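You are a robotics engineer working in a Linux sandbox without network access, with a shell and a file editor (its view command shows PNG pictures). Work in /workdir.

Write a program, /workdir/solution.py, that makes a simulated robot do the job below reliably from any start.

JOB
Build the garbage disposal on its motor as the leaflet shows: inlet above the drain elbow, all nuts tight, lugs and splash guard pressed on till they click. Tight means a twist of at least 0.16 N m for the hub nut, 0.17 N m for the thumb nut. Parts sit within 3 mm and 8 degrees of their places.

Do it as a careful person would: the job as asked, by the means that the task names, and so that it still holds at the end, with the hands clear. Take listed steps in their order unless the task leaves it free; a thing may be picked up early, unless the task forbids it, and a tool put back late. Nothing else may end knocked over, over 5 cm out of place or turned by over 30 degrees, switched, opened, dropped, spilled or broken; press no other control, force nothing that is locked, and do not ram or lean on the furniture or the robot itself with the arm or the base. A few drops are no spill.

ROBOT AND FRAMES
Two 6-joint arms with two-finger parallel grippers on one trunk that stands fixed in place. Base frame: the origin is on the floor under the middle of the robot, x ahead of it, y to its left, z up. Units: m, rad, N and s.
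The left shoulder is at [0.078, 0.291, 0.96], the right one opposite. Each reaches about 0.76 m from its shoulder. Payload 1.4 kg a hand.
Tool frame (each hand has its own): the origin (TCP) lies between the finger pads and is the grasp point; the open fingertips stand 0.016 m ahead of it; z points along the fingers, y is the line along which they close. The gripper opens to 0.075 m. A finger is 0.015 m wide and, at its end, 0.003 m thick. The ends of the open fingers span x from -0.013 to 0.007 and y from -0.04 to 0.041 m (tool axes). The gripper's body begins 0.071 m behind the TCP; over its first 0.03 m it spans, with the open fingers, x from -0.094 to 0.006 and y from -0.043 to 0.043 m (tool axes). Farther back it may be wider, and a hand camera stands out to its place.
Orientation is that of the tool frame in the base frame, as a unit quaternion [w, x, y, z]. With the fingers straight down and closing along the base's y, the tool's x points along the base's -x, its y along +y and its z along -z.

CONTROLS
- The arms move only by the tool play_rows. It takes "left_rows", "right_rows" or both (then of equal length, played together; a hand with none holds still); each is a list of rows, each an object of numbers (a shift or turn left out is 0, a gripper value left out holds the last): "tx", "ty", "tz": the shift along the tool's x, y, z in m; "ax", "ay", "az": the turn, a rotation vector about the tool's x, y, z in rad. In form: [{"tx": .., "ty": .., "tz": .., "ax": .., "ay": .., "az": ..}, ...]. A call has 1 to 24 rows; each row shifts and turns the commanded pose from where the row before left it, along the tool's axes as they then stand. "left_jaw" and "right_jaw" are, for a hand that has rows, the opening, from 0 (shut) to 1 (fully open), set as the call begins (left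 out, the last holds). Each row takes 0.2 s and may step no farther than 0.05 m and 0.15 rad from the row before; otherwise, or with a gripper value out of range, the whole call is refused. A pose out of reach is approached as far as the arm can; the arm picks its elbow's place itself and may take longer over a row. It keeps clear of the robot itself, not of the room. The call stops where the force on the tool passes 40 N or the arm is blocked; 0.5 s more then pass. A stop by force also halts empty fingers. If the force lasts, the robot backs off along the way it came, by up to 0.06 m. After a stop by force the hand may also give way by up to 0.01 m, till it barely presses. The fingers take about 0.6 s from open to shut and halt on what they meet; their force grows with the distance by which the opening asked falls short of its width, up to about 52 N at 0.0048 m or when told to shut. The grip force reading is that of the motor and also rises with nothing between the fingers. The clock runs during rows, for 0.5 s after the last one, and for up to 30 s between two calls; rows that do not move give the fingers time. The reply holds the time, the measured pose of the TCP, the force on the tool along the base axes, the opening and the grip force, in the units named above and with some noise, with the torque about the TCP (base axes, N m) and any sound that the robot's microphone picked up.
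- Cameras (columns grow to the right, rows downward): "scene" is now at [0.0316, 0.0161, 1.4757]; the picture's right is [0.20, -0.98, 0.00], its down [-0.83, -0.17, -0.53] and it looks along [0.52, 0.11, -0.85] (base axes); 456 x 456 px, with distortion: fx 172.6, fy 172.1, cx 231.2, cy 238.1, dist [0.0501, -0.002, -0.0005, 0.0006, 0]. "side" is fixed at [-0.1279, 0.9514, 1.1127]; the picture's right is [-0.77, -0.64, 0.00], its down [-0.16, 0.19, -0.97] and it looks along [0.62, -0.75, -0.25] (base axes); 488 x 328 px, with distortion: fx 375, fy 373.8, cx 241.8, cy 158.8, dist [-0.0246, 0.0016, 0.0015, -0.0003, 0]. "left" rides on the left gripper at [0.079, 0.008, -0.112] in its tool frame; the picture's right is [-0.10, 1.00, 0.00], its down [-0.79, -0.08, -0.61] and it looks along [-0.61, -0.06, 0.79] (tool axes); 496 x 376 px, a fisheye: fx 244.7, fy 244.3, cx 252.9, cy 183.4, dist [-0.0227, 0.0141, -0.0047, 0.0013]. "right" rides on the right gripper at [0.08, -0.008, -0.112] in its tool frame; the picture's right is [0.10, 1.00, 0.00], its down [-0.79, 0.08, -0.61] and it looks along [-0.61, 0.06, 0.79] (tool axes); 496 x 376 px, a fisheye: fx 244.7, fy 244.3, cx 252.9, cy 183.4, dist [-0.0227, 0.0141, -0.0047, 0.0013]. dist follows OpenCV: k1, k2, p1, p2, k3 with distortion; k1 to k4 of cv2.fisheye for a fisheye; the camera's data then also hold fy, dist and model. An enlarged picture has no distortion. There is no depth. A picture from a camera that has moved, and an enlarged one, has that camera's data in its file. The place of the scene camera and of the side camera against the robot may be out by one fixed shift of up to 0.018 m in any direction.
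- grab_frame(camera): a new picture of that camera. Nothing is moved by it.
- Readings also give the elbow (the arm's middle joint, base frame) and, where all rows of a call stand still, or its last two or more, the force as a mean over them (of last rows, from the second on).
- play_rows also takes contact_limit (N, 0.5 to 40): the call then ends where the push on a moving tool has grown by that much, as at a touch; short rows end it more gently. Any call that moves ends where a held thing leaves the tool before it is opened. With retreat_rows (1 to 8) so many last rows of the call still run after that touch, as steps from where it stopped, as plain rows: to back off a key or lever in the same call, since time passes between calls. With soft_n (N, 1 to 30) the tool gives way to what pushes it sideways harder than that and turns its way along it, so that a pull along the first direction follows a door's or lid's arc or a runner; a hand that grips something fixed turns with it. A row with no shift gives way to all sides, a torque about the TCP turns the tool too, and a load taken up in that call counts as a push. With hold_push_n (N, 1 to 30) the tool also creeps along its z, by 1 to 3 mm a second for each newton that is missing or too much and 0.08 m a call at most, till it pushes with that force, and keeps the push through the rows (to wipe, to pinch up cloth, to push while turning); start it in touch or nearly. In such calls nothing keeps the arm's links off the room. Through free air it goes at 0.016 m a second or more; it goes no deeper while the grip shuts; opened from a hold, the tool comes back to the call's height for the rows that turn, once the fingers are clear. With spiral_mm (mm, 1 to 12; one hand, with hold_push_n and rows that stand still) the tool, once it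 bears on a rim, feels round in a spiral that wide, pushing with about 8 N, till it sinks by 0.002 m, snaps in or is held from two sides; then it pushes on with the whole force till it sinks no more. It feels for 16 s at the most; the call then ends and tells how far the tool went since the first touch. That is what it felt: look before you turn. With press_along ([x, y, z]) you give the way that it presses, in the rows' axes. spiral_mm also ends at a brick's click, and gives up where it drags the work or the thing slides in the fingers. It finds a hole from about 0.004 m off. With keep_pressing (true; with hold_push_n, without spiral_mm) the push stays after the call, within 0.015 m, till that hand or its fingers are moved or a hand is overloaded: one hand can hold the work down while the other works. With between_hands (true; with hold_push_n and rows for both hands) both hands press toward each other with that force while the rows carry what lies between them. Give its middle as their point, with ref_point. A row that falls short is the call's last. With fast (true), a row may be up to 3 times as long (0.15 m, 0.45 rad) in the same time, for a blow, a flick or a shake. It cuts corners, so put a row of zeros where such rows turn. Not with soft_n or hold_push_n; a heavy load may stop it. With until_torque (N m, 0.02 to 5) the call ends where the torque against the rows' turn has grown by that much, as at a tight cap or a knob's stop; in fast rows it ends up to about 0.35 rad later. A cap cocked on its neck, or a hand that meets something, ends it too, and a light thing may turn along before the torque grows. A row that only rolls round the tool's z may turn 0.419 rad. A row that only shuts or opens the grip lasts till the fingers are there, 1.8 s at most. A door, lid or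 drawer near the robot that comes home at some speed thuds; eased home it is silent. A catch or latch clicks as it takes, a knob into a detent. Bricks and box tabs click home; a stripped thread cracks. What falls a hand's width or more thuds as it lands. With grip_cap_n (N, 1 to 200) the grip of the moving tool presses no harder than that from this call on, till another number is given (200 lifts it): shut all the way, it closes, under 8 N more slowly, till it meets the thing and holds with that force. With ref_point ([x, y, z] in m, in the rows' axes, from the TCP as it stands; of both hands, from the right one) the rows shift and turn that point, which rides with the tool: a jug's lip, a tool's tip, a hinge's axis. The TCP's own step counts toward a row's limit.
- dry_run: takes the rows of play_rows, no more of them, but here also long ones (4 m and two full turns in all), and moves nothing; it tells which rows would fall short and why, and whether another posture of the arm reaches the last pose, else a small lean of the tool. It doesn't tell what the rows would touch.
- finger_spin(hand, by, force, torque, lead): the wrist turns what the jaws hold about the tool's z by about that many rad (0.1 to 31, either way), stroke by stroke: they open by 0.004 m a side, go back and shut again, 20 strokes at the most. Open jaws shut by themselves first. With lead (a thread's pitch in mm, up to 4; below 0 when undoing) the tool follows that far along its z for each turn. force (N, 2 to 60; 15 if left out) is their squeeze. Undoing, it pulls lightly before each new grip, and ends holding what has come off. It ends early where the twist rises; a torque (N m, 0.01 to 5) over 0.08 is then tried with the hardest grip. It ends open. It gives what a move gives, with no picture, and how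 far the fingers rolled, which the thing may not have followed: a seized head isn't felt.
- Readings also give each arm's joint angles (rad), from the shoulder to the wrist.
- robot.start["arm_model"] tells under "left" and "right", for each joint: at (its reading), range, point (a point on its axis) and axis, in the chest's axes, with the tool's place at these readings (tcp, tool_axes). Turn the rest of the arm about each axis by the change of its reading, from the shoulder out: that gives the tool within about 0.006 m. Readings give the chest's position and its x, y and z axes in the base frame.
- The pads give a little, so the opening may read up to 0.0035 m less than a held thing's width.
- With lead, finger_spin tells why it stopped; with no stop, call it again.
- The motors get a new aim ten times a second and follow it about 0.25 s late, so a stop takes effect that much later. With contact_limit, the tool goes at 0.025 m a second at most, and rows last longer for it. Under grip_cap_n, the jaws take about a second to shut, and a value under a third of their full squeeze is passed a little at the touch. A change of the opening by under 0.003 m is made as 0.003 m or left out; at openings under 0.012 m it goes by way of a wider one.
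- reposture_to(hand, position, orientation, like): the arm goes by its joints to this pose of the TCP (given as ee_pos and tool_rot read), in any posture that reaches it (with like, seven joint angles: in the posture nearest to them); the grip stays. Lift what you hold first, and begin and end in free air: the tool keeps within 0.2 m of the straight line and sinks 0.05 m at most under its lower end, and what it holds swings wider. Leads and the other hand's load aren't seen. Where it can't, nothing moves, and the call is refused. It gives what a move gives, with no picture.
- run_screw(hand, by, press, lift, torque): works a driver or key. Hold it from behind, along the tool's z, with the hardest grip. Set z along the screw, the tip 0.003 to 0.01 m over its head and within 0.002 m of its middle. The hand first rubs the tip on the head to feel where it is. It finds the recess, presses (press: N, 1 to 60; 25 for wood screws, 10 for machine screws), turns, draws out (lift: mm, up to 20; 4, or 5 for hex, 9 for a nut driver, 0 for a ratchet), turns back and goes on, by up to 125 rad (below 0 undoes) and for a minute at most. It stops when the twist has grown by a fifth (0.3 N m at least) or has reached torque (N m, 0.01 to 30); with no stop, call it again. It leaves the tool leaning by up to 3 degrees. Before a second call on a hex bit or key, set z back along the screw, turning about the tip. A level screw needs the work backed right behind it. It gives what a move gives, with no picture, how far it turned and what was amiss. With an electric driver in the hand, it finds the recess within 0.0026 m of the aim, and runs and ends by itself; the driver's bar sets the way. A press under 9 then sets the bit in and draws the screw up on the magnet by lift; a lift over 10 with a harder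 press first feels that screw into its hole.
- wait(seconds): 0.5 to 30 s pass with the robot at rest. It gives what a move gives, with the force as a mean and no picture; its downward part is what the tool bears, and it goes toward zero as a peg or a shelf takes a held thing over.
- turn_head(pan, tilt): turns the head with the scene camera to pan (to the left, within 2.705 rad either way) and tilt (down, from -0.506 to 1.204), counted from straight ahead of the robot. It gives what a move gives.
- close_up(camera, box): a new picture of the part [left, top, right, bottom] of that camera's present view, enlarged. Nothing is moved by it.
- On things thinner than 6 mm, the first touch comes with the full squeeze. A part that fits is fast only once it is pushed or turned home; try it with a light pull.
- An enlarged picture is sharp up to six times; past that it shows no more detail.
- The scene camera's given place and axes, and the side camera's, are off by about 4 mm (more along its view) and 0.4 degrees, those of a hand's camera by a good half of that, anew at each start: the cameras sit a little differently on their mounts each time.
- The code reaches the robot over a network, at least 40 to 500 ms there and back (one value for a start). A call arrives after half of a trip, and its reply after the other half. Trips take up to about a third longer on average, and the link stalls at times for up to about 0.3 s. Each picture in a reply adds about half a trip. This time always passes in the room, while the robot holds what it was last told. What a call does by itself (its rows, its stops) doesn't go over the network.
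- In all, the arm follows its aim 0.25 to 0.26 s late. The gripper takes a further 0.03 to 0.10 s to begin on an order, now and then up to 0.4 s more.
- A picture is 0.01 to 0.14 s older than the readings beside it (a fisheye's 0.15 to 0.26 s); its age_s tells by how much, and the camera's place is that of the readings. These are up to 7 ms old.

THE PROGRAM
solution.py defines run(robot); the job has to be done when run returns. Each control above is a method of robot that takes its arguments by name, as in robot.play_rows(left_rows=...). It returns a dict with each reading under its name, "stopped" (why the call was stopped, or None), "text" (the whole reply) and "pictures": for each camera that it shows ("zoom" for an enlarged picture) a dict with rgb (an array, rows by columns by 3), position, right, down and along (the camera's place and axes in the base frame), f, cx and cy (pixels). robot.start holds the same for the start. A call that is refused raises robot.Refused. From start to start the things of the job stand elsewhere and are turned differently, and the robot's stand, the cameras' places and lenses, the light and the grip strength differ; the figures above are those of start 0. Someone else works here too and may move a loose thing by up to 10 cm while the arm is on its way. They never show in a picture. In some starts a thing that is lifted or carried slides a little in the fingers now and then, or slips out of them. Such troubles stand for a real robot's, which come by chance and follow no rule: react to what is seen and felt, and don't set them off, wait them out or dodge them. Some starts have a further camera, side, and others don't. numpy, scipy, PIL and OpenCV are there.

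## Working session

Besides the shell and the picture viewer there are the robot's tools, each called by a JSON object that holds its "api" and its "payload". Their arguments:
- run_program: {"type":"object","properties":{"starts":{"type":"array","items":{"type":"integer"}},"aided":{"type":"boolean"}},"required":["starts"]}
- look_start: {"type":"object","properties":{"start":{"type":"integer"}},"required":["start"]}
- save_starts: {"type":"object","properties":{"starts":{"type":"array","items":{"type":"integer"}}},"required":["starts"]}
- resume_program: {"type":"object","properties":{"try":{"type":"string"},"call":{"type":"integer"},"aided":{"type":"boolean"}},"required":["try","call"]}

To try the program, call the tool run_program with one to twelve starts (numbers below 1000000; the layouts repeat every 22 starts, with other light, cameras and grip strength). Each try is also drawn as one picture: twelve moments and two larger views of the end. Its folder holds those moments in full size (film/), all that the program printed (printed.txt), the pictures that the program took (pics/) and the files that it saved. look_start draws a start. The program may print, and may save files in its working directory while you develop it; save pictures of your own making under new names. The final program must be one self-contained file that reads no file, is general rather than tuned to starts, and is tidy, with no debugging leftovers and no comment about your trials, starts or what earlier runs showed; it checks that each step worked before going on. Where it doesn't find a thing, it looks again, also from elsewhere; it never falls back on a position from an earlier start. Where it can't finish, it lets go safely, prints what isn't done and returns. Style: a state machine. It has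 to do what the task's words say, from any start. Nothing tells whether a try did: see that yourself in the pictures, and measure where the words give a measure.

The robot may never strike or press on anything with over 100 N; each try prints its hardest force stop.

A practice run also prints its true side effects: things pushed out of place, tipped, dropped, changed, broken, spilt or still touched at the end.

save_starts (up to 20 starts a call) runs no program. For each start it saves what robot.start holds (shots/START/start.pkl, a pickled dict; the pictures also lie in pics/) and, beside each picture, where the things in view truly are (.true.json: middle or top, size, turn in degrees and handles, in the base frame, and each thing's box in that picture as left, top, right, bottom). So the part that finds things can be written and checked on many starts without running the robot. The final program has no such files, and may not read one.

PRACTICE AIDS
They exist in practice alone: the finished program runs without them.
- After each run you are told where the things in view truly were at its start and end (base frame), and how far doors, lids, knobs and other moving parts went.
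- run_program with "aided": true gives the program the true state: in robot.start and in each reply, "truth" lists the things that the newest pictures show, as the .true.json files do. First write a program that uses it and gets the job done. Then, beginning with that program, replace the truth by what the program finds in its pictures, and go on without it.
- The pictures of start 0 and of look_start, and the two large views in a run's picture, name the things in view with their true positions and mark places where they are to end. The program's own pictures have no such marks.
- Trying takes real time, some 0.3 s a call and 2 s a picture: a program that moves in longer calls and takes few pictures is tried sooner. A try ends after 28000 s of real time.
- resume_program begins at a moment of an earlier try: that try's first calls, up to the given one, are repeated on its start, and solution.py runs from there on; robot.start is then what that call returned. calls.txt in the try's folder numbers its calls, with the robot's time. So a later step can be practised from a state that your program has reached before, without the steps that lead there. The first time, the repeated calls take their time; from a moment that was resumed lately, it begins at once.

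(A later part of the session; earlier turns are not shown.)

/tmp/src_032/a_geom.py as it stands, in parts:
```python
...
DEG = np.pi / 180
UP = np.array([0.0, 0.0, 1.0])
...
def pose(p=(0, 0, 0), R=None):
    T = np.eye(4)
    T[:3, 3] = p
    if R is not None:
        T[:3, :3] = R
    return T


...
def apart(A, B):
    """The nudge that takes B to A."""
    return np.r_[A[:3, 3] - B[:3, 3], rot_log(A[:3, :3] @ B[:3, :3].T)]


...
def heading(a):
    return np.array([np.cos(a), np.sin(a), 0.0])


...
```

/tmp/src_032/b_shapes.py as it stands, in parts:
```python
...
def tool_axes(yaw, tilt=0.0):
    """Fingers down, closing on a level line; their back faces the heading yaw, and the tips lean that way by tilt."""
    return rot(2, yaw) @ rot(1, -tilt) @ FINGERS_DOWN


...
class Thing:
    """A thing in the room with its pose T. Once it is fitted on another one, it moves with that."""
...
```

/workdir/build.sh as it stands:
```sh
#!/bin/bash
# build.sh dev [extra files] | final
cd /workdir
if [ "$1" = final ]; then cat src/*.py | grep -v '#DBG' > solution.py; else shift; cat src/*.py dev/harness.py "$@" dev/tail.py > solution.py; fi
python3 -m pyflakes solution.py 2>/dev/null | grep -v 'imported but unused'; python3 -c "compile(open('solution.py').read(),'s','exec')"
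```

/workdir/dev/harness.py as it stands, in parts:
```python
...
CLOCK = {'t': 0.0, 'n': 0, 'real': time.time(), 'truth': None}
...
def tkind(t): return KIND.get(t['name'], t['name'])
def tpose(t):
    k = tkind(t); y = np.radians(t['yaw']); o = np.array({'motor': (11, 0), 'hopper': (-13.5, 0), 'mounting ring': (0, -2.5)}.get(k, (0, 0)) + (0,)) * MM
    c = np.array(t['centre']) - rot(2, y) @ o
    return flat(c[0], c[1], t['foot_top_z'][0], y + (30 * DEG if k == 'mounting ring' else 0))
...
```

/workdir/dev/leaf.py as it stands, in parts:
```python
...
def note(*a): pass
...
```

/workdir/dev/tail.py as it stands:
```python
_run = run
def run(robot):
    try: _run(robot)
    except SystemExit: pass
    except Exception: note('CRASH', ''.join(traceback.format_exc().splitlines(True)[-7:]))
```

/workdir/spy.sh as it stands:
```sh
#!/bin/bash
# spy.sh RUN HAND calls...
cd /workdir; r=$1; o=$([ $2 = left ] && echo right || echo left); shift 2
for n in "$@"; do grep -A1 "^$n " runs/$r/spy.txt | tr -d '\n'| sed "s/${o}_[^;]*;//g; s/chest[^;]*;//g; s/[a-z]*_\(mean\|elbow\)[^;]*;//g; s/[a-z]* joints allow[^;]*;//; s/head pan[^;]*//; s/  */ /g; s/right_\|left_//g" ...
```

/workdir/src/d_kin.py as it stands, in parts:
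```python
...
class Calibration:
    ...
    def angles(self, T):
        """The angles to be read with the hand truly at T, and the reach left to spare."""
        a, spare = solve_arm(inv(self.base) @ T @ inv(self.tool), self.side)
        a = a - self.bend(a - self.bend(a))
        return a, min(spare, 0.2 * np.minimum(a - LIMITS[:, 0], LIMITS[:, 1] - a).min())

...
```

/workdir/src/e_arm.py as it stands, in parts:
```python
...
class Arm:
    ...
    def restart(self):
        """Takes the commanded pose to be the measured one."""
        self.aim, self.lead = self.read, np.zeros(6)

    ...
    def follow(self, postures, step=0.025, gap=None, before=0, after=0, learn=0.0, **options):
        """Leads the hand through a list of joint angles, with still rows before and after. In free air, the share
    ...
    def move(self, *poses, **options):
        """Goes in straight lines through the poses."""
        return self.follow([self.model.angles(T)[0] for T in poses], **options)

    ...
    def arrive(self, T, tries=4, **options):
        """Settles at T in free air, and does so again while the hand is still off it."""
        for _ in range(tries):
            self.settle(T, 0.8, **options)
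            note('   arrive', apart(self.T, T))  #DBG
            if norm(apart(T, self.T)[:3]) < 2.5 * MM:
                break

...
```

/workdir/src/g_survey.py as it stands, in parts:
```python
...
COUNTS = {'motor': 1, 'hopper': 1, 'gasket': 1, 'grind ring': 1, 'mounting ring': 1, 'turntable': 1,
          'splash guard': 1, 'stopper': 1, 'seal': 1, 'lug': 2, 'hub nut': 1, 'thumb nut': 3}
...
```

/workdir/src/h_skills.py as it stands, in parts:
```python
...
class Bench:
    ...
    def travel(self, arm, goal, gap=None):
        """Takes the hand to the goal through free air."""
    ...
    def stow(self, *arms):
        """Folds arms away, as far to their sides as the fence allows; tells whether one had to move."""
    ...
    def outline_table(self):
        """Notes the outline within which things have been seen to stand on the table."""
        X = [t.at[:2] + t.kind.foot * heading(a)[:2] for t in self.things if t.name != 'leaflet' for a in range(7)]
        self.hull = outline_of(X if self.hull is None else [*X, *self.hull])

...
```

View /workdir/view/a.jpg

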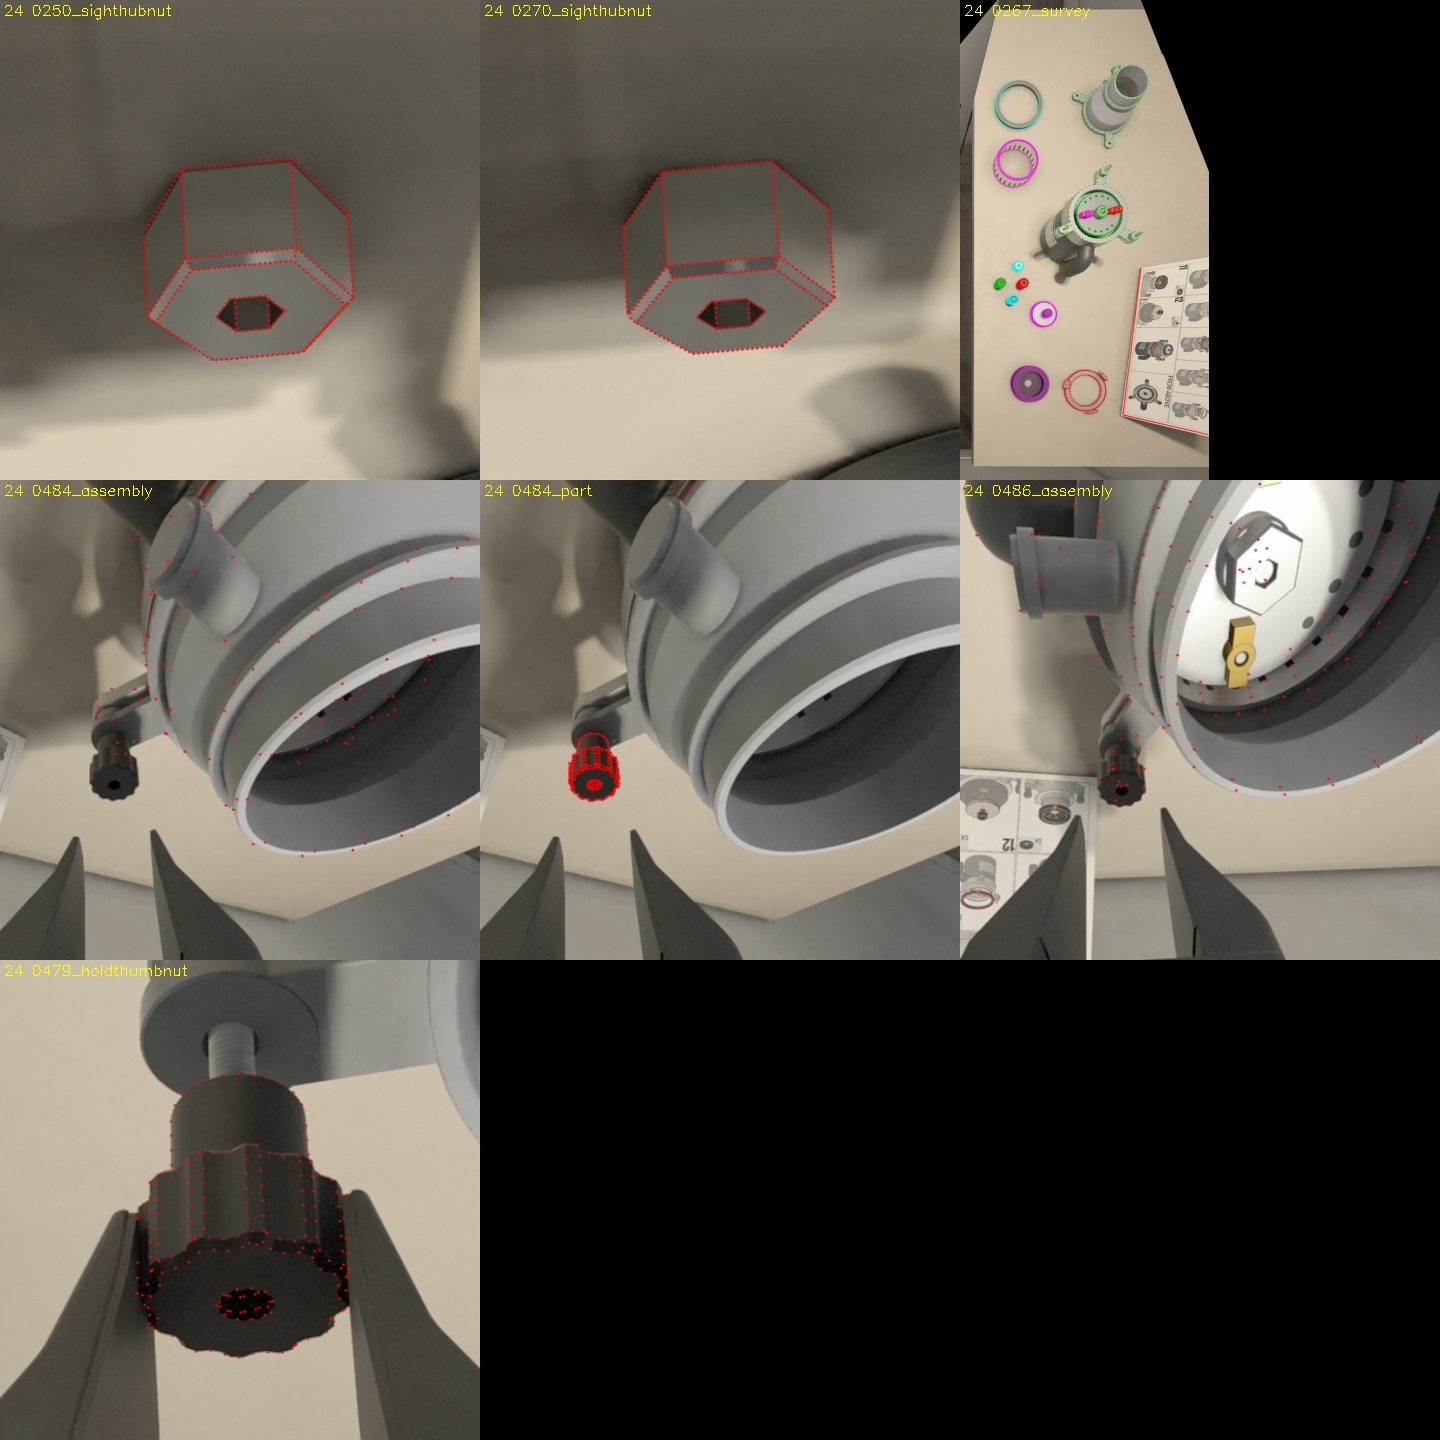

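View /workdir/runs/035_start24/film.png

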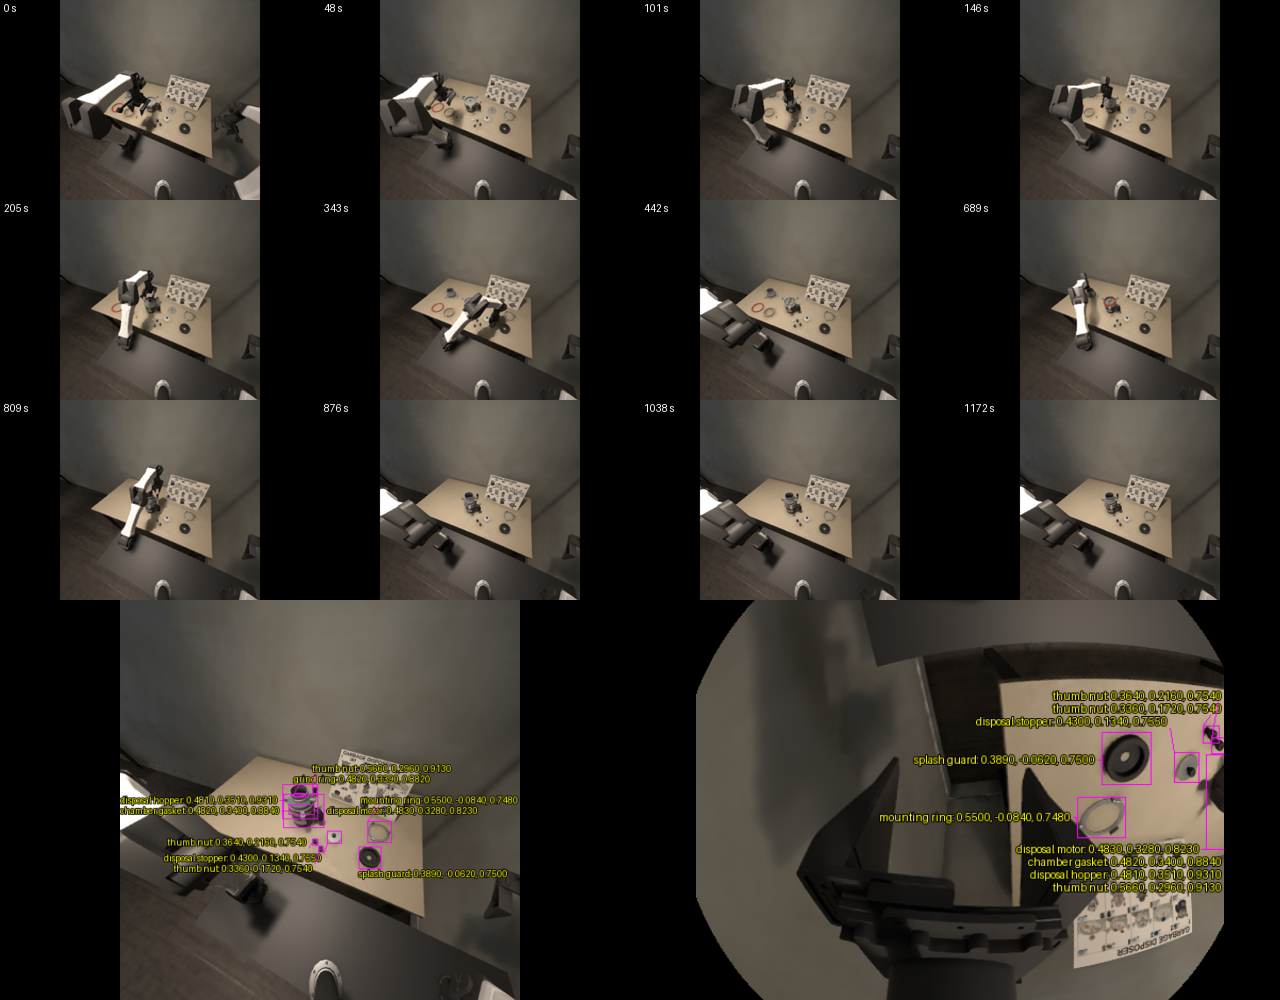

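```bash
cd /workdir; sed -n 1,235p src/f_plan.py
```

```text
# ---------------------------------------------------------------- keeping clear

def hand_points():
    """Points on the hand in the tool frame (with the fingers shut), and the side that each moves to as they open."""
    points = []
    for z in (16, 11, 5, -3, -13, -24, -34, -46, -63):
        back, front, inner, outer = (np.interp(z, FINGER[:, 0], column) for column in FINGER.T[1:])
        for x in np.linspace(back, front, 2 + int((front - back) / 9)):
            points += [(x, s * y, z, s) for s in (1, -1) for y in (inner, outer)]
    points += [(x, y, z, 0) for x in np.linspace(-94, 6, 6) for y in np.linspace(-44, 44, 5) for z in (-64, -100)]
    points += [(-44 + 34 * np.cos(a), 34 * np.sin(a), z, 0) for a in np.arange(8) * np.pi / 4 for z in (-135, -170, -200)]
    points += [(x, y, z, 0) for x in (30, 55, 72, 98) for y in (-18, 18) for z in (-106, -134)]
    points = np.array(points, float)
    return points[:, :3] * MM, np.outer(points[:, 3], (0, 0.5, 0))


HAND_POINTS, HAND_OPENING = hand_points()
LINE_OF_SIGHT = np.linspace((0.079, 0, -0.112), (0.02, 0, 0), 20)
PLATFORM = np.array([[-0.08, -0.44, 0.80], [0.166, 0.44, 0.86]])
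PLATFORM_SOLID = (Mesh(block(*(PLATFORM.T.ravel() / MM))), np.eye(4))


class Obstacles:
    """The bulk of some things, the table and the robot's platform."""

    def __init__(self, things):
        tubes = []
        for thing in things:
            t = thing.kind.tubes
            if lean_of(thing.T) > 12 * DEG:
                X = apply(thing.T, thing.kind.points)
                middle = X.mean(0)
                tubes.append([[*middle[:2], 0, norm((X - middle)[:, :2]).max(), X[:, 2].min(), X[:, 2].max()]])
            else:
                middles = apply(thing.T, np.c_[t[:, :2], t[:, 4]])
                tubes.append(np.c_[middles[:, :2], t[:, 2:4], middles[:, 2], middles[:, 2] + t[:, 5] - t[:, 4]])
        self.tubes = np.concatenate(tubes) if tubes else np.zeros((0, 6))

    def distance(self, X, most=0.04):
        """How near the points come to a thing or the platform."""
        t = self.tubes
        if X[:, 0].min() < PLATFORM[1, 0] + most:
            most = min(most, norm(np.maximum(np.maximum(PLATFORM[0] - X, X - PLATFORM[1]), 0)).min())
        lo, hi = X.min(0) - most, X.max(0) + most
        t = t[(t[:, 5] > lo[2]) & (t[:, :2] + t[:, 3:4] > lo[:2]).all(1) & (t[:, :2] - t[:, 3:4] < hi[:2]).all(1)]
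        if not len(t):
            return most
        X = X[X[:, 2] <= t[:, 5].max() + most]
        r = np.hypot(X[:, :1] - t[:, 0], X[:, 1:2] - t[:, 1])
        out = np.maximum(r - t[:, 3], np.where(t[:, 2] > 0, t[:, 2] - r, -1))
        over = np.maximum(X[:, 2:] - t[:, 5], t[:, 4] - X[:, 2:])
        d = np.hypot(np.maximum(out, 0), np.maximum(over, 0)) + np.minimum(np.maximum(out, over), 0)
        return min(d.min(), most)

    def room(self, T, gap, load=None):
        """How near the hand at T, and the points of its load in the tool frame, come to a thing or the table."""
        X = HAND_POINTS + gap * HAND_OPENING
        X = apply(T, X if load is None else np.concatenate([X, load]))
        return min(self.distance(X), X[:, 2].min() - TABLE_Z + 4 * MM)

    def elbow_room(self, arm, a):
        """How near the forearm and the wrist come to a thing."""
        points = apply(arm.model.base, chain(a, arm.side)[0])
        return self.distance(np.r_[np.linspace(points[3], points[2], 8)[:5], points[4:5]], 0.08) - 0.045


def outline_of(X):
    """The convex outline of points, seen from above."""
    return cv2.convexHull(np.array([p[:2] for p in X], np.float32))[:, 0].astype(float)


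def depth_inside(hull, X):
    """How far points lie inside a convex outline."""
    sides = np.roll(hull, -1, axis=0) - hull
    to = X[..., None, :2] - hull
    return ((sides[:, 0] * to[..., 1] - sides[:, 1] * to[..., 0]) / norm(sides)).min(-1)


def hand_ends(T):
    """The TCP and the wrist of a hand at T."""
    return apply(T, [(0, 0, 0), FINGERS_DOWN @ -(HAND + WRIST)])


def posture_near(arm, T):
    """Joint angles for T, or for a pose near it that is in easy reach."""
    return np.clip(bent(arm.model.angles(T)[0], 0.33), LIMITS[:, 0] + 0.03, LIMITS[:, 1] - 0.03)


def drawn_in(arm, T, radius):
    """T drawn toward the arm's base till its wrist is within the radius."""
    wrist = (hand_ends(T)[1] - arm.base) * (1, 1, 0)
    return shifted(T, wrist * min(radius / norm(wrist) - 1, 0))


def climbs(arm, T, z, sidesteps):
    """Ways from T up to the height z as lists of joint angles: straight up, after a step aside, or by the shoulder."""
    rise, reach = max(z - T[2, 3], 0), norm((T[:3, 3] - arm.base)[:2])
    heights = np.linspace(0, rise, 2 + int(rise / 0.09))[1:]
    ways = [[posture_near(arm, raised(T, h)) for h in heights]]
    if rise > 0 and reach > 0.45:
        ways.append([arm.model.angles(T)[0] - np.array([0, 1, 0, -0.3, 0, 0]) * rise / (reach - 0.08)])
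    for S in (shifted(T, 0.04 * heading(a)) for a in sidesteps if rise > 0.03):
        ways.append([posture_near(arm, raised(S, h)) for h in (0.01, *heights)])
    return ways


def routes_between(arm, start, goal, sidesteps):
    first, last = arm.model.angles(start)[0], arm.model.angles(goal)[0]
    routes = [[first, last]]
    for z in np.arange(min(start[2, 3], goal[2, 3]) + 0.03, 1.16, 0.03):
        high = [raised(T, max(z - T[2, 3], 0)) for T in (start, goal)]
        insides = [[posture_near(arm, drawn_in(arm, T, radius)) for T in high] for radius in (0.32, 0.23)]
        ways = itertools.product(climbs(arm, start, z, sidesteps), [[], *insides], climbs(arm, goal, z, sidesteps))
        routes += [[first, *inside, last] for inside in insides]
        routes += [[first, *up, *inside, *down[::-1], last] for up, inside, down in ways]
    return [[tuple(a) for a in route] for route in routes]


def way_to(arm, goal, obstacles, gap, fence):
    """The shortest of a few ways to the goal that keeps clear of the things and within the fence, as a list of joint
    angles. As the hand may sag on the way, it passes over things by more than it passes beside them."""
    start = arm.T
    fence = outline_of([*fence, *hand_ends(start), *hand_ends(goal)])
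    load = apply(arm.hold, arm.held.kind.points) if arm.held else None
    ends = [(T[:3, 3], obstacles.room(T, gap, load)) for T in (start, goal)]

    @functools.cache
    def rows_needed(a, b):
        d = apart(chain(a, arm.side)[2], chain(b, arm.side)[2])
        return max(norm(d[:3]) / 0.036, norm(d[3:]) / 0.125, np.abs(np.subtract(a, b)).max() / 0.15)

    @functools.cache
    def lack(a, b):
        worst = 0
        for posture in np.linspace(a, b, 2 + int(2 * rows_needed(a, b)))[1:]:
            T = arm.model.true_pose(posture)
            wanted = min(0.022, *(room - 1.5 * MM + 0.25 * norm(T[:3, 3] - p) for p, room in ends))
            sag = min(0.02, *(norm((T[:3, 3] - p)[:2]) for p, room in ends))
            worst = max(worst, wanted - obstacles.room(T, gap, load), 0.004 - obstacles.elbow_room(arm, posture),
                        0.35 * (wanted - obstacles.room(raised(T, -sag), gap, load)),
                        0.2 * (-0.015 - depth_inside(fence, hand_ends(T)).min()))
            if worst > 0.012:
                break
        return worst

    best, least = None, 0.012
    for sidesteps in ((), np.arange(6) * 60 * DEG):
        routes = routes_between(arm, start, goal, sidesteps) if least > 0.003 else []
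        for route in sorted(routes, key=lambda route: sum(map(rows_needed, route, route[1:]))):
            if least > 0 and all(missing < least for missing in map(lack, route, route[1:])):
                best, least = route, max(map(lack, route, route[1:]))
    if best is None:
        raise Setback('no clear way for the %s arm' % arm.name)
    legs = [np.linspace(a, b, 1 + int(np.ceil(rows_needed(a, b) - 1e-3)))[1:] for a, b in zip(best, best[1:])]
    return list(np.concatenate(legs)) or [np.array(best[-1])]


# ---------------------------------------------------------------- choosing grips

def awkwardness(arm, T, gap, rise, obstacles, spare=4 * MM):
    """What speaks against having the hand at T, and up to rise above it; infinite where it can't be."""
    a, left = arm.model.angles(T)
    if left > spare:
        left = min(left, arm.spare(raised(T, rise)))
    if left <= spare:
        return np.inf
    room = obstacles.room(T, gap)
    if room >= 1.5 * MM:
        room = min(room, obstacles.elbow_room(arm, a) - 0.004,
                   *(obstacles.room(raised(T, h), gap) for h in (0.4 * rise, rise)))
    if room < 1.5 * MM:
        return np.inf
    view = obstacles.distance(apply(raised(T, rise / 2), LINE_OF_SIGHT))
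    above = min(obstacles.room(raised(T, rise + h), gap) for h in (0.025, 0.05, 0.08))
    return (2 * np.exp((spare - left) / 0.008) + 3 * np.exp((1.5 * MM - room) / 0.004) + 3 * np.clip(1 - above / 0.015, 0, 1)
            + 4 * np.clip(1 - view / 0.016, 0, 1) + 0.12 * a[5] ** 2 + 0.5 * a[4] ** 2)


def roll_ranges(arm, axis, grip, obstacles):
    """The ranges (highest, lowest) of headings of a nut on its axis in which the hand can have it by the grip."""
    def free(yaw):
        T = flat(*axis, yaw) @ grip.T
        a, spare = arm.model.angles(raised(T, 0.008))
        return (spare > 6 * MM and obstacles.elbow_room(arm, a) > 0.008
                and min(obstacles.room(T, grip.width + more) for more in (-0.003, 0.012)) > 3.5 * MM)

    yaws = bearing(axis - arm.base) - bearing(-grip.T[:3, 0]) + np.arange(-2.1, 2.11, 0.1)
    runs = [list(run) for is_free, run in itertools.groupby(yaws, free) if is_free]
    return [(run[-1], run[0]) for run in runs]


def best_stroke(arm, axis, kind, obstacles):
    """The grip with which a nut is turned farthest in one stroke, and its first and last heading."""
    holds = [grip for grip in kind.grips[:9] if 0 <= grip.tilt < 40 * DEG and norm((axis - arm.base)[:2]) < 0.6]
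    strokes = [(grip, *ends) for grip in holds for ends in roll_ranges(arm, axis, grip, obstacles)]
    if not strokes:
        return None, 0.0, 0.0
    grip, first, last = max(strokes, key=lambda s: min(s[1] - s[2], 3.5) - 0.6 * s[0].tilt)
    length = min(first - last, 3.5)
    if kind.name == 'hub nut':
        length = (length + 0.05) // kind.period * kind.period
    return grip, (first + last + length) / 2, (first + last - length) / 2


class Transfer:
    """Which arm takes which thing by which grip, and to which pose."""

    def __init__(self, arm, thing, grip, goal, cost):
        self.arm, self.thing, self.grip, self.goal, self.cost = arm, thing, grip, goal, cost


def cheapest(transfers):
    return min((t for t in transfers if t and t.cost < np.inf), key=lambda t: t.cost, default=None)


class Planner:
    """Weighs the ways to take one thing from place to place among the others."""

    def __init__(self, arms, thing, things):
        self.arms, self.thing = [arm for arm in arms if arm.trusted], thing
        self.obstacles = Obstacles([t for t in things if t is not thing])
        self.known = {}

    def rate(self, arm, T, gap, rise, spare):
        key = (arm.name, gap, rise, spare, (np.round(T[:3], 4) + 0.0).tobytes())
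            self.known[key] = awkwardness(arm, T, gap, rise, self.obstacles, spare)

    def near(self, *poses):
        return [arm for arm in self.arms
                if all(norm((T[:3, 3] - arm.base)[:2]) < 0.72 + self.thing.kind.radius for T in poses)]
```

```bash
cd /workdir; awk '$1>=493' runs/035_start24/log.txt | grep -v -e ' cand ' -e ' face ' -e 'still there' -e ' survey' -e '== review' -e '== choose' -e '== recover' -e STOPPED -e '== revisit' -e '== inspect' -e ' assembly' | cut -c1-120 | head -70; ./spy.sh 035_start24 left 488 489 490 493
```

```text
493 821 SETBACK the left arm stopped in row 3 (left hand): the force on the tool passed its limit at 40 N (the readings 
496 829 travel left 16 (103.9 447.6 1013.2 y128 l174.6) [-4.7 -7.3 6.7 | -1.6 4.4 0.5]
496 829 RESTART
507 840 travel left 18 (565.8 288.8 987.1 y-1 l145.6) [-0.0 3.9 -8.6 | 1.5 0.4 -0.7]
508 840 part thumb nut 0.653 382 [2.6 -1.9 6.4 | -0.4 -0.9 4.2]
509 845 travel left 17 (565.8 288.8 987.1 y90 l159.9) [0.3 3.4 -1.7 | 1.6 -0.7 -0.8]
510 845 part thumb nut 0.681 325 [0.1 -0.3 4.9 | 0.4 0.6 5.6]
510 845 == screw thumb nut real 1800 cpu 109
510 845 wrench left 15 2.4
511 850 travel left 14 (562.1 288.5 961.2 y4 l165.0) [-1.7 5.8 -5.8 | 1.4 0.3 -0.1]
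513 852    arrive [-0.7 -5.9 0.5 | -1.3 0.4 0.2]
514 854    arrive [1.8 -0.2 3.9 | -0.6 -0.3 0.0]
515 856    arrive [-2.0 -0.4 -2.6 | 0.2 0.4 0.2]
516 858    arrive [1.5 -0.1 3.1 | 0.0 -0.6 -0.0]
517 860 == run_down thumb nut real 1817 cpu 109
518 862   back [28.7 11.8 10.1 | 2.1 -7.3 -0.3]
519 866   turn 2.69 [15.0 -11.3 12.2 | -2.0 -5.2 -0.0] 0 0.07 True
519 866 SETBACK the fingers lost the thumb nut
522 875 travel left 22 (103.9 447.6 1013.2 y128 l174.6) [13.9 5.4 11.2 | 0.8 -3.2 0.7]
522 875 RESTART
533 886 travel left 18 (565.8 288.8 987.9 y-1 l145.6) [-1.4 -2.6 -1.4 | 0.4 0.1 -0.6]
534 886 part thumb nut 0.697 368 [3.5 -1.7 6.0 | -0.2 -0.9 11.2]
535 891 travel left 17 (565.8 288.8 987.9 y90 l159.9) [-1.1 -2.0 6.5 | 0.5 -1.0 -0.8]
536 891 part thumb nut 0.668 322 [0.6 -0.4 4.0 | 0.6 0.2 13.0]
536 891 == screw thumb nut real 1876 cpu 112
536 891 wrench left 15 2.4
537 896 travel left 14 (562.1 288.5 960.8 y4 l165.0) [-1.0 -1.5 -0.1 | 0.2 0.3 -0.2]
539 898    arrive [0.9 2.1 -0.6 | -0.3 0.1 0.7]
540 900 == run_down thumb nut real 1888 cpu 113
541 902   back [14.5 1.2 4.7 | 0.3 -3.9 -0.8]
542 906   turn 5.1 [23.1 -4.6 14.1 | -1.0 -6.8 0.0] 0 0.1 True
542 906 SETBACK the fingers lost the thumb nut
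545 910 SETBACK the left arm stopped in row 2 (left hand): the force on the tool passed its limit at 40 N (the readings 
548 914 SETBACK the left arm stopped in row 1 (left hand): the force on the tool passed its limit at 40 N (the readings 
551 922 travel left 22 (103.9 447.6 1013.2 y128 l174.6) [2.0 -4.8 -8.3 | -1.2 0.8 0.3]
561 931 travel left 18 (565.8 288.8 987.0 y-1 l145.6) [5.1 -1.1 -7.4 | -0.1 0.2 -0.0]
562 931 part thumb nut 0.675 214 [13.8 11.1 -0.1 | 1.6 -0.2 12.5]
563 936 travel left 16 (565.8 288.8 987.0 y90 l159.9) [4.2 -1.0 -3.9 | 0.1 -0.6 -0.1]
564 936 SETBACK the motor is not where it was
566 944 travel left 30 (103.9 447.6 1013.2 y128 l174.6) [4.7 1.2 -6.3 | 0.1 0.1 0.3]
567 944 motor 0.712 333 [-1.4 -6.5 0.6 | -0.1 -0.5 6.0]
578 957 travel left 29 (569.7 290.7 987.0 y91 l159.9) [4.9 0.7 -4.1 | -0.1 -0.3 -0.2]
579 957 part thumb nut 0.686 339 [1.2 -0.4 4.2 | 0.6 0.2 36.8]
579 957 == screw thumb nut real 1983 cpu 118
579 957 wrench left 15 2.2
580 963 travel left 21 (565.9 290.0 960.5 y10 l165.0) [4.1 0.9 -11.2 | -0.1 0.7 0.3]
582 965    arrive [-5.0 -0.2 4.0 | 0.1 0.3 -0.1]
583 967    arrive [0.4 -1.6 5.3 | 0.1 -0.6 0.2]
584 969    arrive [-0.1 0.3 0.2 | 0.2 -0.0 -0.2]
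585 971 == run_down thumb nut real 1997 cpu 118
586 973   back [15.0 1.2 4.0 | -0.5 -4.2 -0.3]
587 977   turn 7.3 [21.9 -4.1 21.1 | -0.3 -7.3 0.0] 0 0.1 True
587 977 SETBACK the fingers lost the thumb nut
590 985 travel left 21 (103.9 447.6 1013.2 y128 l174.6) [-47.9 0.1 98.2 | 0.5 9.7 -0.5]
590 985 RESTART
602 999 travel left 30 (569.7 290.7 987.2 y91 l159.9) [1.7 -4.7 4.5 | -0.3 -0.5 -0.7]
603 999 part thumb nut 0.664 347 [1.5 -0.4 3.7 | 0.1 0.2 14.8]
603 999 == screw thumb nut real 2033 cpu 121
603 999 wrench left 15 2.2
604 1005 travel left 21 (565.9 290.0 960.1 y10 l165.0) [0.7 -5.1 2.3 | -0.6 -0.1 -0.2]
606 1008    arrive [-0.2 4.1 -1.0 | 0.5 0.1 0.4]
607 1010    arrive [0.4 1.0 -1.7 | 0.2 0.2 0.2]
608 1012 == run_down thumb nut real 2045 cpu 121
609 1013   back [12.0 -1.0 3.5 | -0.5 -3.1 0.1]
610 1016   turn 9.51 [6.6 -5.8 0.2 | -0.9 -2.0 0.0] 0.0238 0.12 True
611 1019   back [0.8 -1.5 0.5 | -0.4 -1.0 -0.3]
612 1022   turn 11.7 [9.7 -9.0 7.9 | -1.8 -3.3 0.0] 0.0234 0.07 True
613 1025   back [15.0 -2.1 4.5 | -0.3 -3.8 -0.2]
614 1029   turn 13.9 [14.0 7.3 12.7 | 1.6 -4.6 -0.0] 0 0.09 True
614 1029 SETBACK the fingers lost the thumb nut
488 play_rows {'rows': 7} t: 813.2; ee_pos: [0.5631, 0.2929, 0.9399]; tool_rot: [0.177, -0.049, 0.983, 0.012]; force: [9.0, 0.3, 2.9]; ft_torque: [0.0, 0.08, -0.04]; finger_gap: 0.036; finger_force: 0.0; joint angles: [0.021, 0.813, 0.0, 0.843, 1.133, 1.62, 0.113]; ; stops so far: 1, the hardest at 40 N

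489 play_rows {'rows': 5, 'fast': True, 'jaw': 0.48} t: 814.9; ee_pos: [0.5764, 0.2904, 0.9429]; tool_rot: [0.17, -0.563, 0.808, 0.039]; force: [-14.0, 1.4, -4.1]; ft_torque: [-0.14, -0.35, -0.09]; finger_gap: 0.036; finger_force: 0.0; joint angles: [0.026, 0.925, 0.0, 0.621, 1.361, 1.833, 1.211]; ; stops so far: 1, the hardest at 40 N

490 play_rows {'rows': 10, 'fast': True, 'grip_cap_n': 25, 'jaw': 0.0} t: 817.3; ee_pos: [0.5804, 0.3097, 0.9376]; tool_rot: [0.192, -0.567, 0.798, 0.065]; force: [13.1, -0.1, 2.5]; ft_torque: [0.03, -0.01, 0.02]; finger_gap: 0.0; finger_force: 20.1; joint angles: [0.009, 0.929, 0.0, 0.639, 1.33, 1.899, 1.206]; ; stops so far: 1, the hardest at 40 N; stopped in row 2 (left hand): the held thing left the tool; the commanded pose is now the measured one

493 play_rows {'rows': 22} t: 821.1; ee_pos: [0.6219, 0.34, 0.9702]; tool_rot: [0.265, -0.578, 0.772, 0.01]; force: [-11.4, -0.5, -11.8]; ft_torque: [0.04, 0.03, 0.03]; finger_gap: 0.0119; finger_force: 0.0; joint angles: [-0.051, 0.958, 0.0, 0.504, 1.232, 1.876, 1.164]; ; stops so far: 2, the hardest at 40 N; stopped in row 3 (left hand): the force on the tool passed its limit at 40 N (the readings are from after the stop); the commanded pose is now the measured one
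```

```bash
cd /workdir; ls runs/035_start24; sed -n 489,490p runs/035_start24/calls.txt | cut -c1-900; ./spy.sh 035_start24 left 585 586 587 588 589 590 591 | cut -c1-420; cat dev/x_osc.py
```

```text
calls.txt
ck
film
film.png
log.txt
ov
pics
printed.txt
solution.py
spy.txt
489 814.9 s play_rows
490 817.3 s play_rows
585 play_rows {'rows': 7} t: 971.3; ee_pos: [0.5672, 0.2951, 0.9392]; tool_rot: [0.172, -0.102, 0.98, 0.016]; force: [-3.9, 0.8, -1.3]; ft_torque: [0.01, -0.04, -0.02]; finger_gap: 0.036; finger_force: 0.1; joint angles: [0.016, 0.862, 0.0, 0.754, 1.185, 1.644, 0.211]; ; stops so far: 4, the hardest at 40 N

586 play_rows {'rows': 4, 'fast': True, 'jaw': 0.48} t: 972.8; ee_pos: [0.5851, 0.2933, 0.9439]; tool_rot: [0.182, -0.522, 0.833, 0.03]; force: [-14.3, 1.9, -5.6]; ft_torque: [-0.1, -0.92, -0.08]; finger_gap: 0.0363; finger_force: 1.0; joint angles: [0.017, 0.948, 0.0, 0.578, 1.335, 1.819, 1.105]; ; stops so far: 4, the hardest at 40 N

587 play_rows {'rows': 9, 'fast': True, 'grip_cap_n': 25, 'jaw': 0.0} t: 976.7; ee_pos: [0.5904, 0.2943, 0.9615]; tool_rot: [0.195, 0.524, 0.829, -0.006]; force: [8.8, -0.2, 4.8]; ft_torque: [0.01, -0.02, 0.1]; finger_gap: 0.0; finger_force: 39.3; joint angles: [0.017, 0.927, 0.0, 0.559, 1.323, 1.361, -1.075]; ; stops so far: 4, the hardest at 40 N

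588 play_rows {'rows': 1, 'grip_cap_n': 200.0, 'jaw': 0.16} t: 977.8; ee_pos: [0.592, 0.2966, 0.9497]; tool_rot: [0.187, 0.526, 0.829, -0.012]; force: [3.7, -0.6, 2.1]; ft_torque: [-0.04, -0.23, -0.07]; finger_gap: 0.0116; finger_force: 0.1; joint angles: [0.012, 0.96, 0.0, 0.539, 1.33, 1.358, -1.086]; ; stops so far: 4, the hardest at 40 N

589 play_rows {'rows': 4} t: 979.3; ee_pos: [0.6195, 0.2963, 0.9913]; tool_rot: [0.257, 0.525, 0.811, 0.034]; force: [-26.9, -1.6, -17.1]; ft_torque: [-0.02, -1.58, 0.0]; finger_gap: 0.0119; finger_force: 0.1; joint angles: [0.012, 0.939, 0.0, 0.459, 1.262, 1.36, -1.084]; ; stops so far: 4, the hardest at 40 N

590 play_rows {'rows': 23} t: 985.3; ee_pos: [0.1294, 0.4673, 0.914]; tool_rot: [0.064, -0.658, 0.748, -0.062]; force: [0.1, 5.8, 0.9]; ft_torque: [-0.1, -0.02, -0.05]; finger_gap: 0.0119; finger_force: 0.1; joint angles: [-1.36, -0.183, 0.0, 2.265, 1.031, 1.395, 0.084]; ; stops so far: 4, the hardest at 40 N

591 play_rows {'rows': 6} t: 987.3; ee_pos: [0.0807, 0.4664, 1.01]; tool_rot: [0.003, -0.665, 0.747, -0.001]; force: [1.4, -0.9, -1.1]; ft_torque: [0.06, -0.04, 0.02]; finger_gap: 0.0119; finger_force: 0.1; joint angles: [-1.452, -0.227, 0.0, 1.906, 1.459, 1.566, 0.003]; ; stops so far: 4, the hardest at 40 N

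def hook(job, state):
    arm = job.arms[0]; job.things = [Thing(tkind(t), tpose(t)) for t in CLOCK['truth'] if tkind(t) in COUNTS]
    def pz(spare, tilt=50, z=0.86):
        lo, hi = .3, .8
        for _ in range(20):
            r = (lo + hi) / 2; T = pose(arm.base * (1, 1, 0) + r * heading(-0.1) + z * UP, tool_axes(-0.1, tilt * DEG))
            lo, hi = (r, hi) if arm.spare(T) > spare else (lo, r)
        return T
    def err(T): return apart(arm.T, T)
    def da(T): return ' '.join('%.0f' % v for v in 1e3 * (arm.angles - arm.model.angles(T)[0]))
    job.travel(arm, pz(.06, z=.95))
    for spare in (.04, .02, .01, .005):
        T = pz(spare); arm.lead = np.zeros(6); arm.move(raised(pz(spare + .004), .02), step=.03, after=2); note('SPARE', spare, T, err(raised(pz(spare + .004), .02)))
        for mode in ('q', 'slow', 'big'):
            a = arm.model.angles(T)[0]
            ks = dict(q=(1, -.8, .6, -.4, .2, 0), slow=(1.5, 1.5, -1.2, -1.2, .9, .9, -.6, -.6, .3, .3, 0), big=(2.4, -2, 1.6, -1.2, .8, -.4, .2, 0))[mode]
            for rep in range(2):
                arm.follow([a + (1 - 2 * rep) * k * QUIVER for k in ks], .045); e = [err(T)[:3]]; d = da(T)
                for k in range(2): arm.follow([], before=1); e.append(err(T)[:3])
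                note(mode, *e, d, '/', da(T))
    job.travel(arm, pz(.06, z=.98))
    job.hull = None; job.outline_table()
    spot = min(free_spots(Thing('gasket', np.eye(4)), job.things, job.hull, [arm]), key=lambda p: abs(norm((p - arm.base)[:2]) - .48))
    for tilt in (35, 10):
        T = pose(spot + .02 * UP, tool_axes(bearing(spot - arm.base), tilt * DEG))
        job.travel(arm, raised(T, .03), 0)
        arm.jiggle(raised(T, .03), raised(T, -.025)); T = arm.T; note('PRESS', tilt, T, norm((spot - arm.base)[:2]))
        try:
            for f in range(10, 39, 4):
                a = arm.pushing(T, -f * UP); arm.follow([a], .008, after=2); note(f, apart(arm.model.true_pose(a), arm.T), err(T), arm.force / 1e3)
        except Setback as s: note('stop', f, apart(arm.model.true_pose(a), T))
        arm.move(T, raised(T, .05), step=.015)
    raise SystemExit
```

```bash
cd /workdir; grep -l SPARE runs/*/log.txt; grep -h -A7 SPARE runs/033_start3/log.txt | cut -c1-150 | head -40; grep -h -e '  back' -e '  turn' -e wrench runs/035_start28/log.txt | cut -c1-90 | awk 'NR%4==1' | head -40
```

```text
runs/033_start15/log.txt
runs/033_start3/log.txt
2 5 SPARE 0.04 (700.6 235.7 860.0 y-6 l130.0) [-3.2 0.6 1.5 | 0.1 0.3 -0.2]
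5 9 q [-0.6 -0.6 -0.1] [-0.5 -0.6 -0.1] [-0.5 -0.6 -0.1] -1 -3 5 -3 1 1 / -1 -2 4 -2 1 1
8 13 q [-0.3 0.2 0.0] [-0.3 0.2 0.0] [-0.3 0.2 0.0] 0 1 -3 5 0 0 / 0 1 -3 5 0 0
11 18 slow [-0.1 0.5 -1.1] [-0.5 0.2 -2.2] [-0.5 0.2 -2.2] 2 3 -2 2 -5 1 / 1 3 -0 1 -1 3
14 23 slow [0.4 -0.1 -1.0] [0.5 0.2 -0.7] [0.5 0.2 -0.7] -0 2 2 -5 2 2 / -0 2 0 -4 3 -0
17 28 big [-0.6 0.1 -1.2] [-0.6 0.1 -1.2] [-0.6 0.1 -1.1] -0 0 2 -0 0 1 / -0 0 2 0 0 1
20 32 big [-0.2 -0.4 -1.5] [-0.1 -0.2 -1.4] [-0.1 -0.2 -1.4] -1 3 -2 1 1 1 / -1 3 -2 2 1 1
21 34 SPARE 0.02 (720.8 233.7 860.0 y-6 l130.0) [4.0 0.6 8.0 | -0.1 -1.1 0.0]
24 38 q [-0.5 -1.2 0.1] [-0.4 -0.3 0.3] [-0.4 -0.3 0.3] -2 0 -2 5 1 4 / -0 -3 5 -2 -0 3
27 42 q [-0.2 -0.1 -0.8] [-0.3 -0.1 -1.0] [-0.3 -0.1 -1.0] 0 2 -3 3 -1 3 / 0 2 -1 2 -1 3
30 46 slow [-0.6 -0.6 -1.7] [-0.6 -0.7 -1.5] [-0.6 -0.7 -1.5] -1 3 -1 3 1 1 / -1 3 -2 4 1 1
33 51 slow [0.4 -0.8 -1.0] [0.5 -0.1 -0.5] [0.5 -0.1 -0.5] -1 7 -12 7 -2 0 / -0 7 -14 9 1 1
36 56 big [-0.0 -0.3 -1.4] [-0.0 -0.3 -1.6] [-0.0 -0.3 -1.6] -2 7 -11 8 6 2 / -2 7 -10 8 6 2
39 60 big [0.6 2.0 -0.7] [0.3 0.4 -1.3] [0.3 0.4 -1.3] 3 -2 10 -12 -2 -2 / 1 1 5 -7 -2 -4
40 62 SPARE 0.01 (730.9 232.7 860.0 y-6 l130.0) [2.1 -0.1 3.7 | 0.1 -0.5 -0.2]
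43 65 q [-0.1 -0.5 -0.3] [-0.1 -0.5 -0.3] [-0.1 -0.5 -0.3] -0 -4 10 -8 -1 1 / -0 -4 10 -8 -1 1
46 69 q [0.1 -0.5 -0.4] [0.1 -0.5 -0.4] [0.1 -0.5 -0.4] -1 1 -1 -0 1 1 / -1 1 -1 -0 1 1
49 74 slow [-0.2 -1.4 1.2] [0.2 -0.2 1.5] [0.2 -0.2 1.5] -2 2 -10 10 -2 -1 / 0 2 -9 7 -3 -3
52 79 slow [0.1 -0.4 0.7] [0.2 0.5 1.3] [0.2 0.5 1.3] -1 -2 3 -2 0 -1 / 1 -7 12 -9 0 -0
55 84 big [-0.3 -0.1 0.2] [-0.3 -0.1 0.3] [-0.3 -0.1 0.3] -0 -3 6 -2 2 2 / -0 -6 13 -8 2 2
58 88 big [-0.4 0.1 -1.0] [-0.6 0.2 -1.5] [-0.6 0.2 -1.5] 0 1 1 1 -1 -1 / 0 -1 6 -3 -1 -1
59 90 SPARE 0.005 (736.0 232.2 860.0 y-6 l130.0) [-1.1 0.1 -9.2 | 0.2 1.1 -0.2]
62 94 q [-0.1 1.3 -0.2] [-0.2 0.4 -1.1] [-0.2 0.4 -1.1] 2 -3 6 -4 -2 -3 / 1 1 1 -0 -4 -3
65 98 q [-0.9 1.6 -2.0] [-0.9 1.4 -1.7] [-0.9 1.4 -1.7] 3 -8 21 -11 -2 -3 / 2 -7 19 -10 -2 -3
68 102 slow [-0.3 0.6 0.0] [-0.3 0.6 0.0] [-0.3 0.6 0.0] 1 -9 20 -12 1 2 / 1 -9 20 -12 1 2
71 108 slow [-0.3 1.4 -4.1] [-0.2 0.9 -2.7] [-0.2 0.9 -2.7] 1 17 -24 16 2 -4 / 1 15 -24 16 -0 -4
74 112 big [-1.5 0.6 -0.6] [-1.4 0.6 -0.7] [-1.4 0.6 -0.6] -0 -19 41 -21 3 -3 / -0 -18 38 -20 3 -3
77 117 big [-0.7 1.3 -2.0] [-0.6 -0.1 -0.8] [-0.6 -0.1 -0.7] 2 -11 30 -19 -3 -5 / -0 -18 42 -28 -1 -3
78 119 travel left 5 (638.9 241.9 980.0 y-6 l130.0) [-0.5 0.3 12.7 | -0.1 -0.3 0.2]
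244 365   turn 1.99 [-0.8 0.5 0.7 | 0.5 -0.1 -0.0] 0.0217 0.13 True
256 389   back [-0.3 -0.4 -1.0 | 0.1 -0.2 0.0]
260 402   back [-0.4 -1.5 1.1 | 0.0 -0.1 -0.3]
264 416   back [-0.2 -0.3 0.0 | 0.2 -0.2 0.2]
268 430   back [-1.4 0.6 -0.9 | -0.2 0.2 -0.2]
272 444   back [1.4 -1.3 1.2 | 0.1 0.0 0.1]
278 467   back [0.8 0.2 -0.2 | -0.2 -0.4 0.1]
436 679 wrench left 15 3.5
445 703   turn 9.08 [-0.7 -0.7 1.1 | -0.2 0.1 -0.0] 0.0238 0.14 True
449 717   turn 16.1 [-0.8 0.6 -0.5 | 0.3 -0.1 0.0] 0.0241 0.11 True
453 732   turn 23.1 [-0.0 -0.8 -0.2 | 0.0 -0.3 0.0] 0.0238 0.16 True
457 746   turn 30.1 [0.1 0.1 -2.1 | 0.4 0.0 -0.0] 0.0238 0.1 True
462 766   turn 37 [-0.9 -1.1 -0.4 | -0.3 -0.0 0.0] 0.0238 0.09 True
504 824   turn 0.399 [1.6 -1.4 0.1 | 0.4 -0.7 -0.0] 0.0234 0.13 True
515 843   back [-0.2 -0.6 0.6 | -0.2 -0.2 0.1]
519 856   back [0.5 1.1 1.7 | 0.0 -0.1 0.1]
523 867   back [-0.0 -2.4 0.2 | -0.2 -0.2 -0.2]
527 880   back [0.5 0.1 0.0 | -0.1 0.2 0.2]
531 892   back [0.3 -0.9 0.3 | 0.0 0.2 -0.0]
535 904   back [0.3 -0.7 0.7 | -0.0 -0.0 -0.1]
539 916   back [-0.4 2.0 1.1 | 0.2 0.0 0.2]
543 934   back [-0.1 -0.5 -0.8 | -0.1 0.1 -0.0]
583 987 wrench left 15 3.5
591 1009   turn 8.98 [0.2 -0.9 0.5 | 0.4 -0.2 0.0] 0.0238 0.14 True
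595 1023   turn 16 [1.0 -0.6 -0.6 | 0.1 -0.1 0.0] 0.0238 0.12 True
599 1038   turn 23 [-0.1 -0.6 -1.9 | 0.3 0.0 0.0] 0.0241 0.14 True
603 1052   turn 29.9 [-0.5 0.5 -0.7 | 0.5 0.2 -0.0] 0.0238 0.11 True
608 1072   turn 36.9 [1.2 0.6 -0.6 | 0.5 -0.2 0.0] 0.0238 0.03 True
```

```bash
cd /workdir; cat > dev/x_sw.py <<'E'
def hook(job, state):
    arm = job.arms[0]; job.things = [Thing(tkind(t), tpose(t)) for t in CLOCK['truth'] if tkind(t) in COUNTS]
    job.outline_table(); job.stow(job.arms[1])
    az = -0.45
    def at(r, tilt, roll, z=0.94): return pose(arm.base * (1, 1, 0) + r * heading(az) + z * UP, tool_axes(az + roll, tilt * DEG))
    def da(T): return ' '.join('%.0f' % v for v in 1e3 * (arm.angles - arm.model.angles(T)[0]))
    def watch(T, tag):
        e = [apart(arm.T, T)[:3]]; d = da(T); f = arm.force[0]
        for k in range(3): arm.follow([], before=1); e.append(apart(arm.T, T)[:3])
        note(tag, *e, d, '/', da(T), 'F', f, arm.force[0])
    job.travel(arm, at(.45, 20, 0, 1.0))
    for r, tilt in ((.503, 20), (.503, 28), (.48, 20), (.52, 28)):
      for fast in (True, False):
        try:
            arm.restart(); arm.move(at(r, tilt, 0), after=1); arm.arrive(at(r, tilt, 0))
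            now = 0
            for roll in (1.1, -1.1, 1.1, 0):
                n = 2 + int(abs(roll - now) / (.33 if fast else .14))
                arm.move(*[at(r, tilt, y) for y in np.linspace(now, roll, n)[1:]], step=.05, fast=fast); now = roll
                a, sp = arm.model.angles(at(r, tilt, roll))
                watch(at(r, tilt, roll), '%.3f %d %s %.1f sp%.0f a3 %.2f' % (r, tilt, fast, roll, sp * 1e3, a[3]))
        except Setback as s: note('setback', s)
    raise SystemExit
E
./build.sh dev dev/x_sw.py
```

```text
(no output)
```

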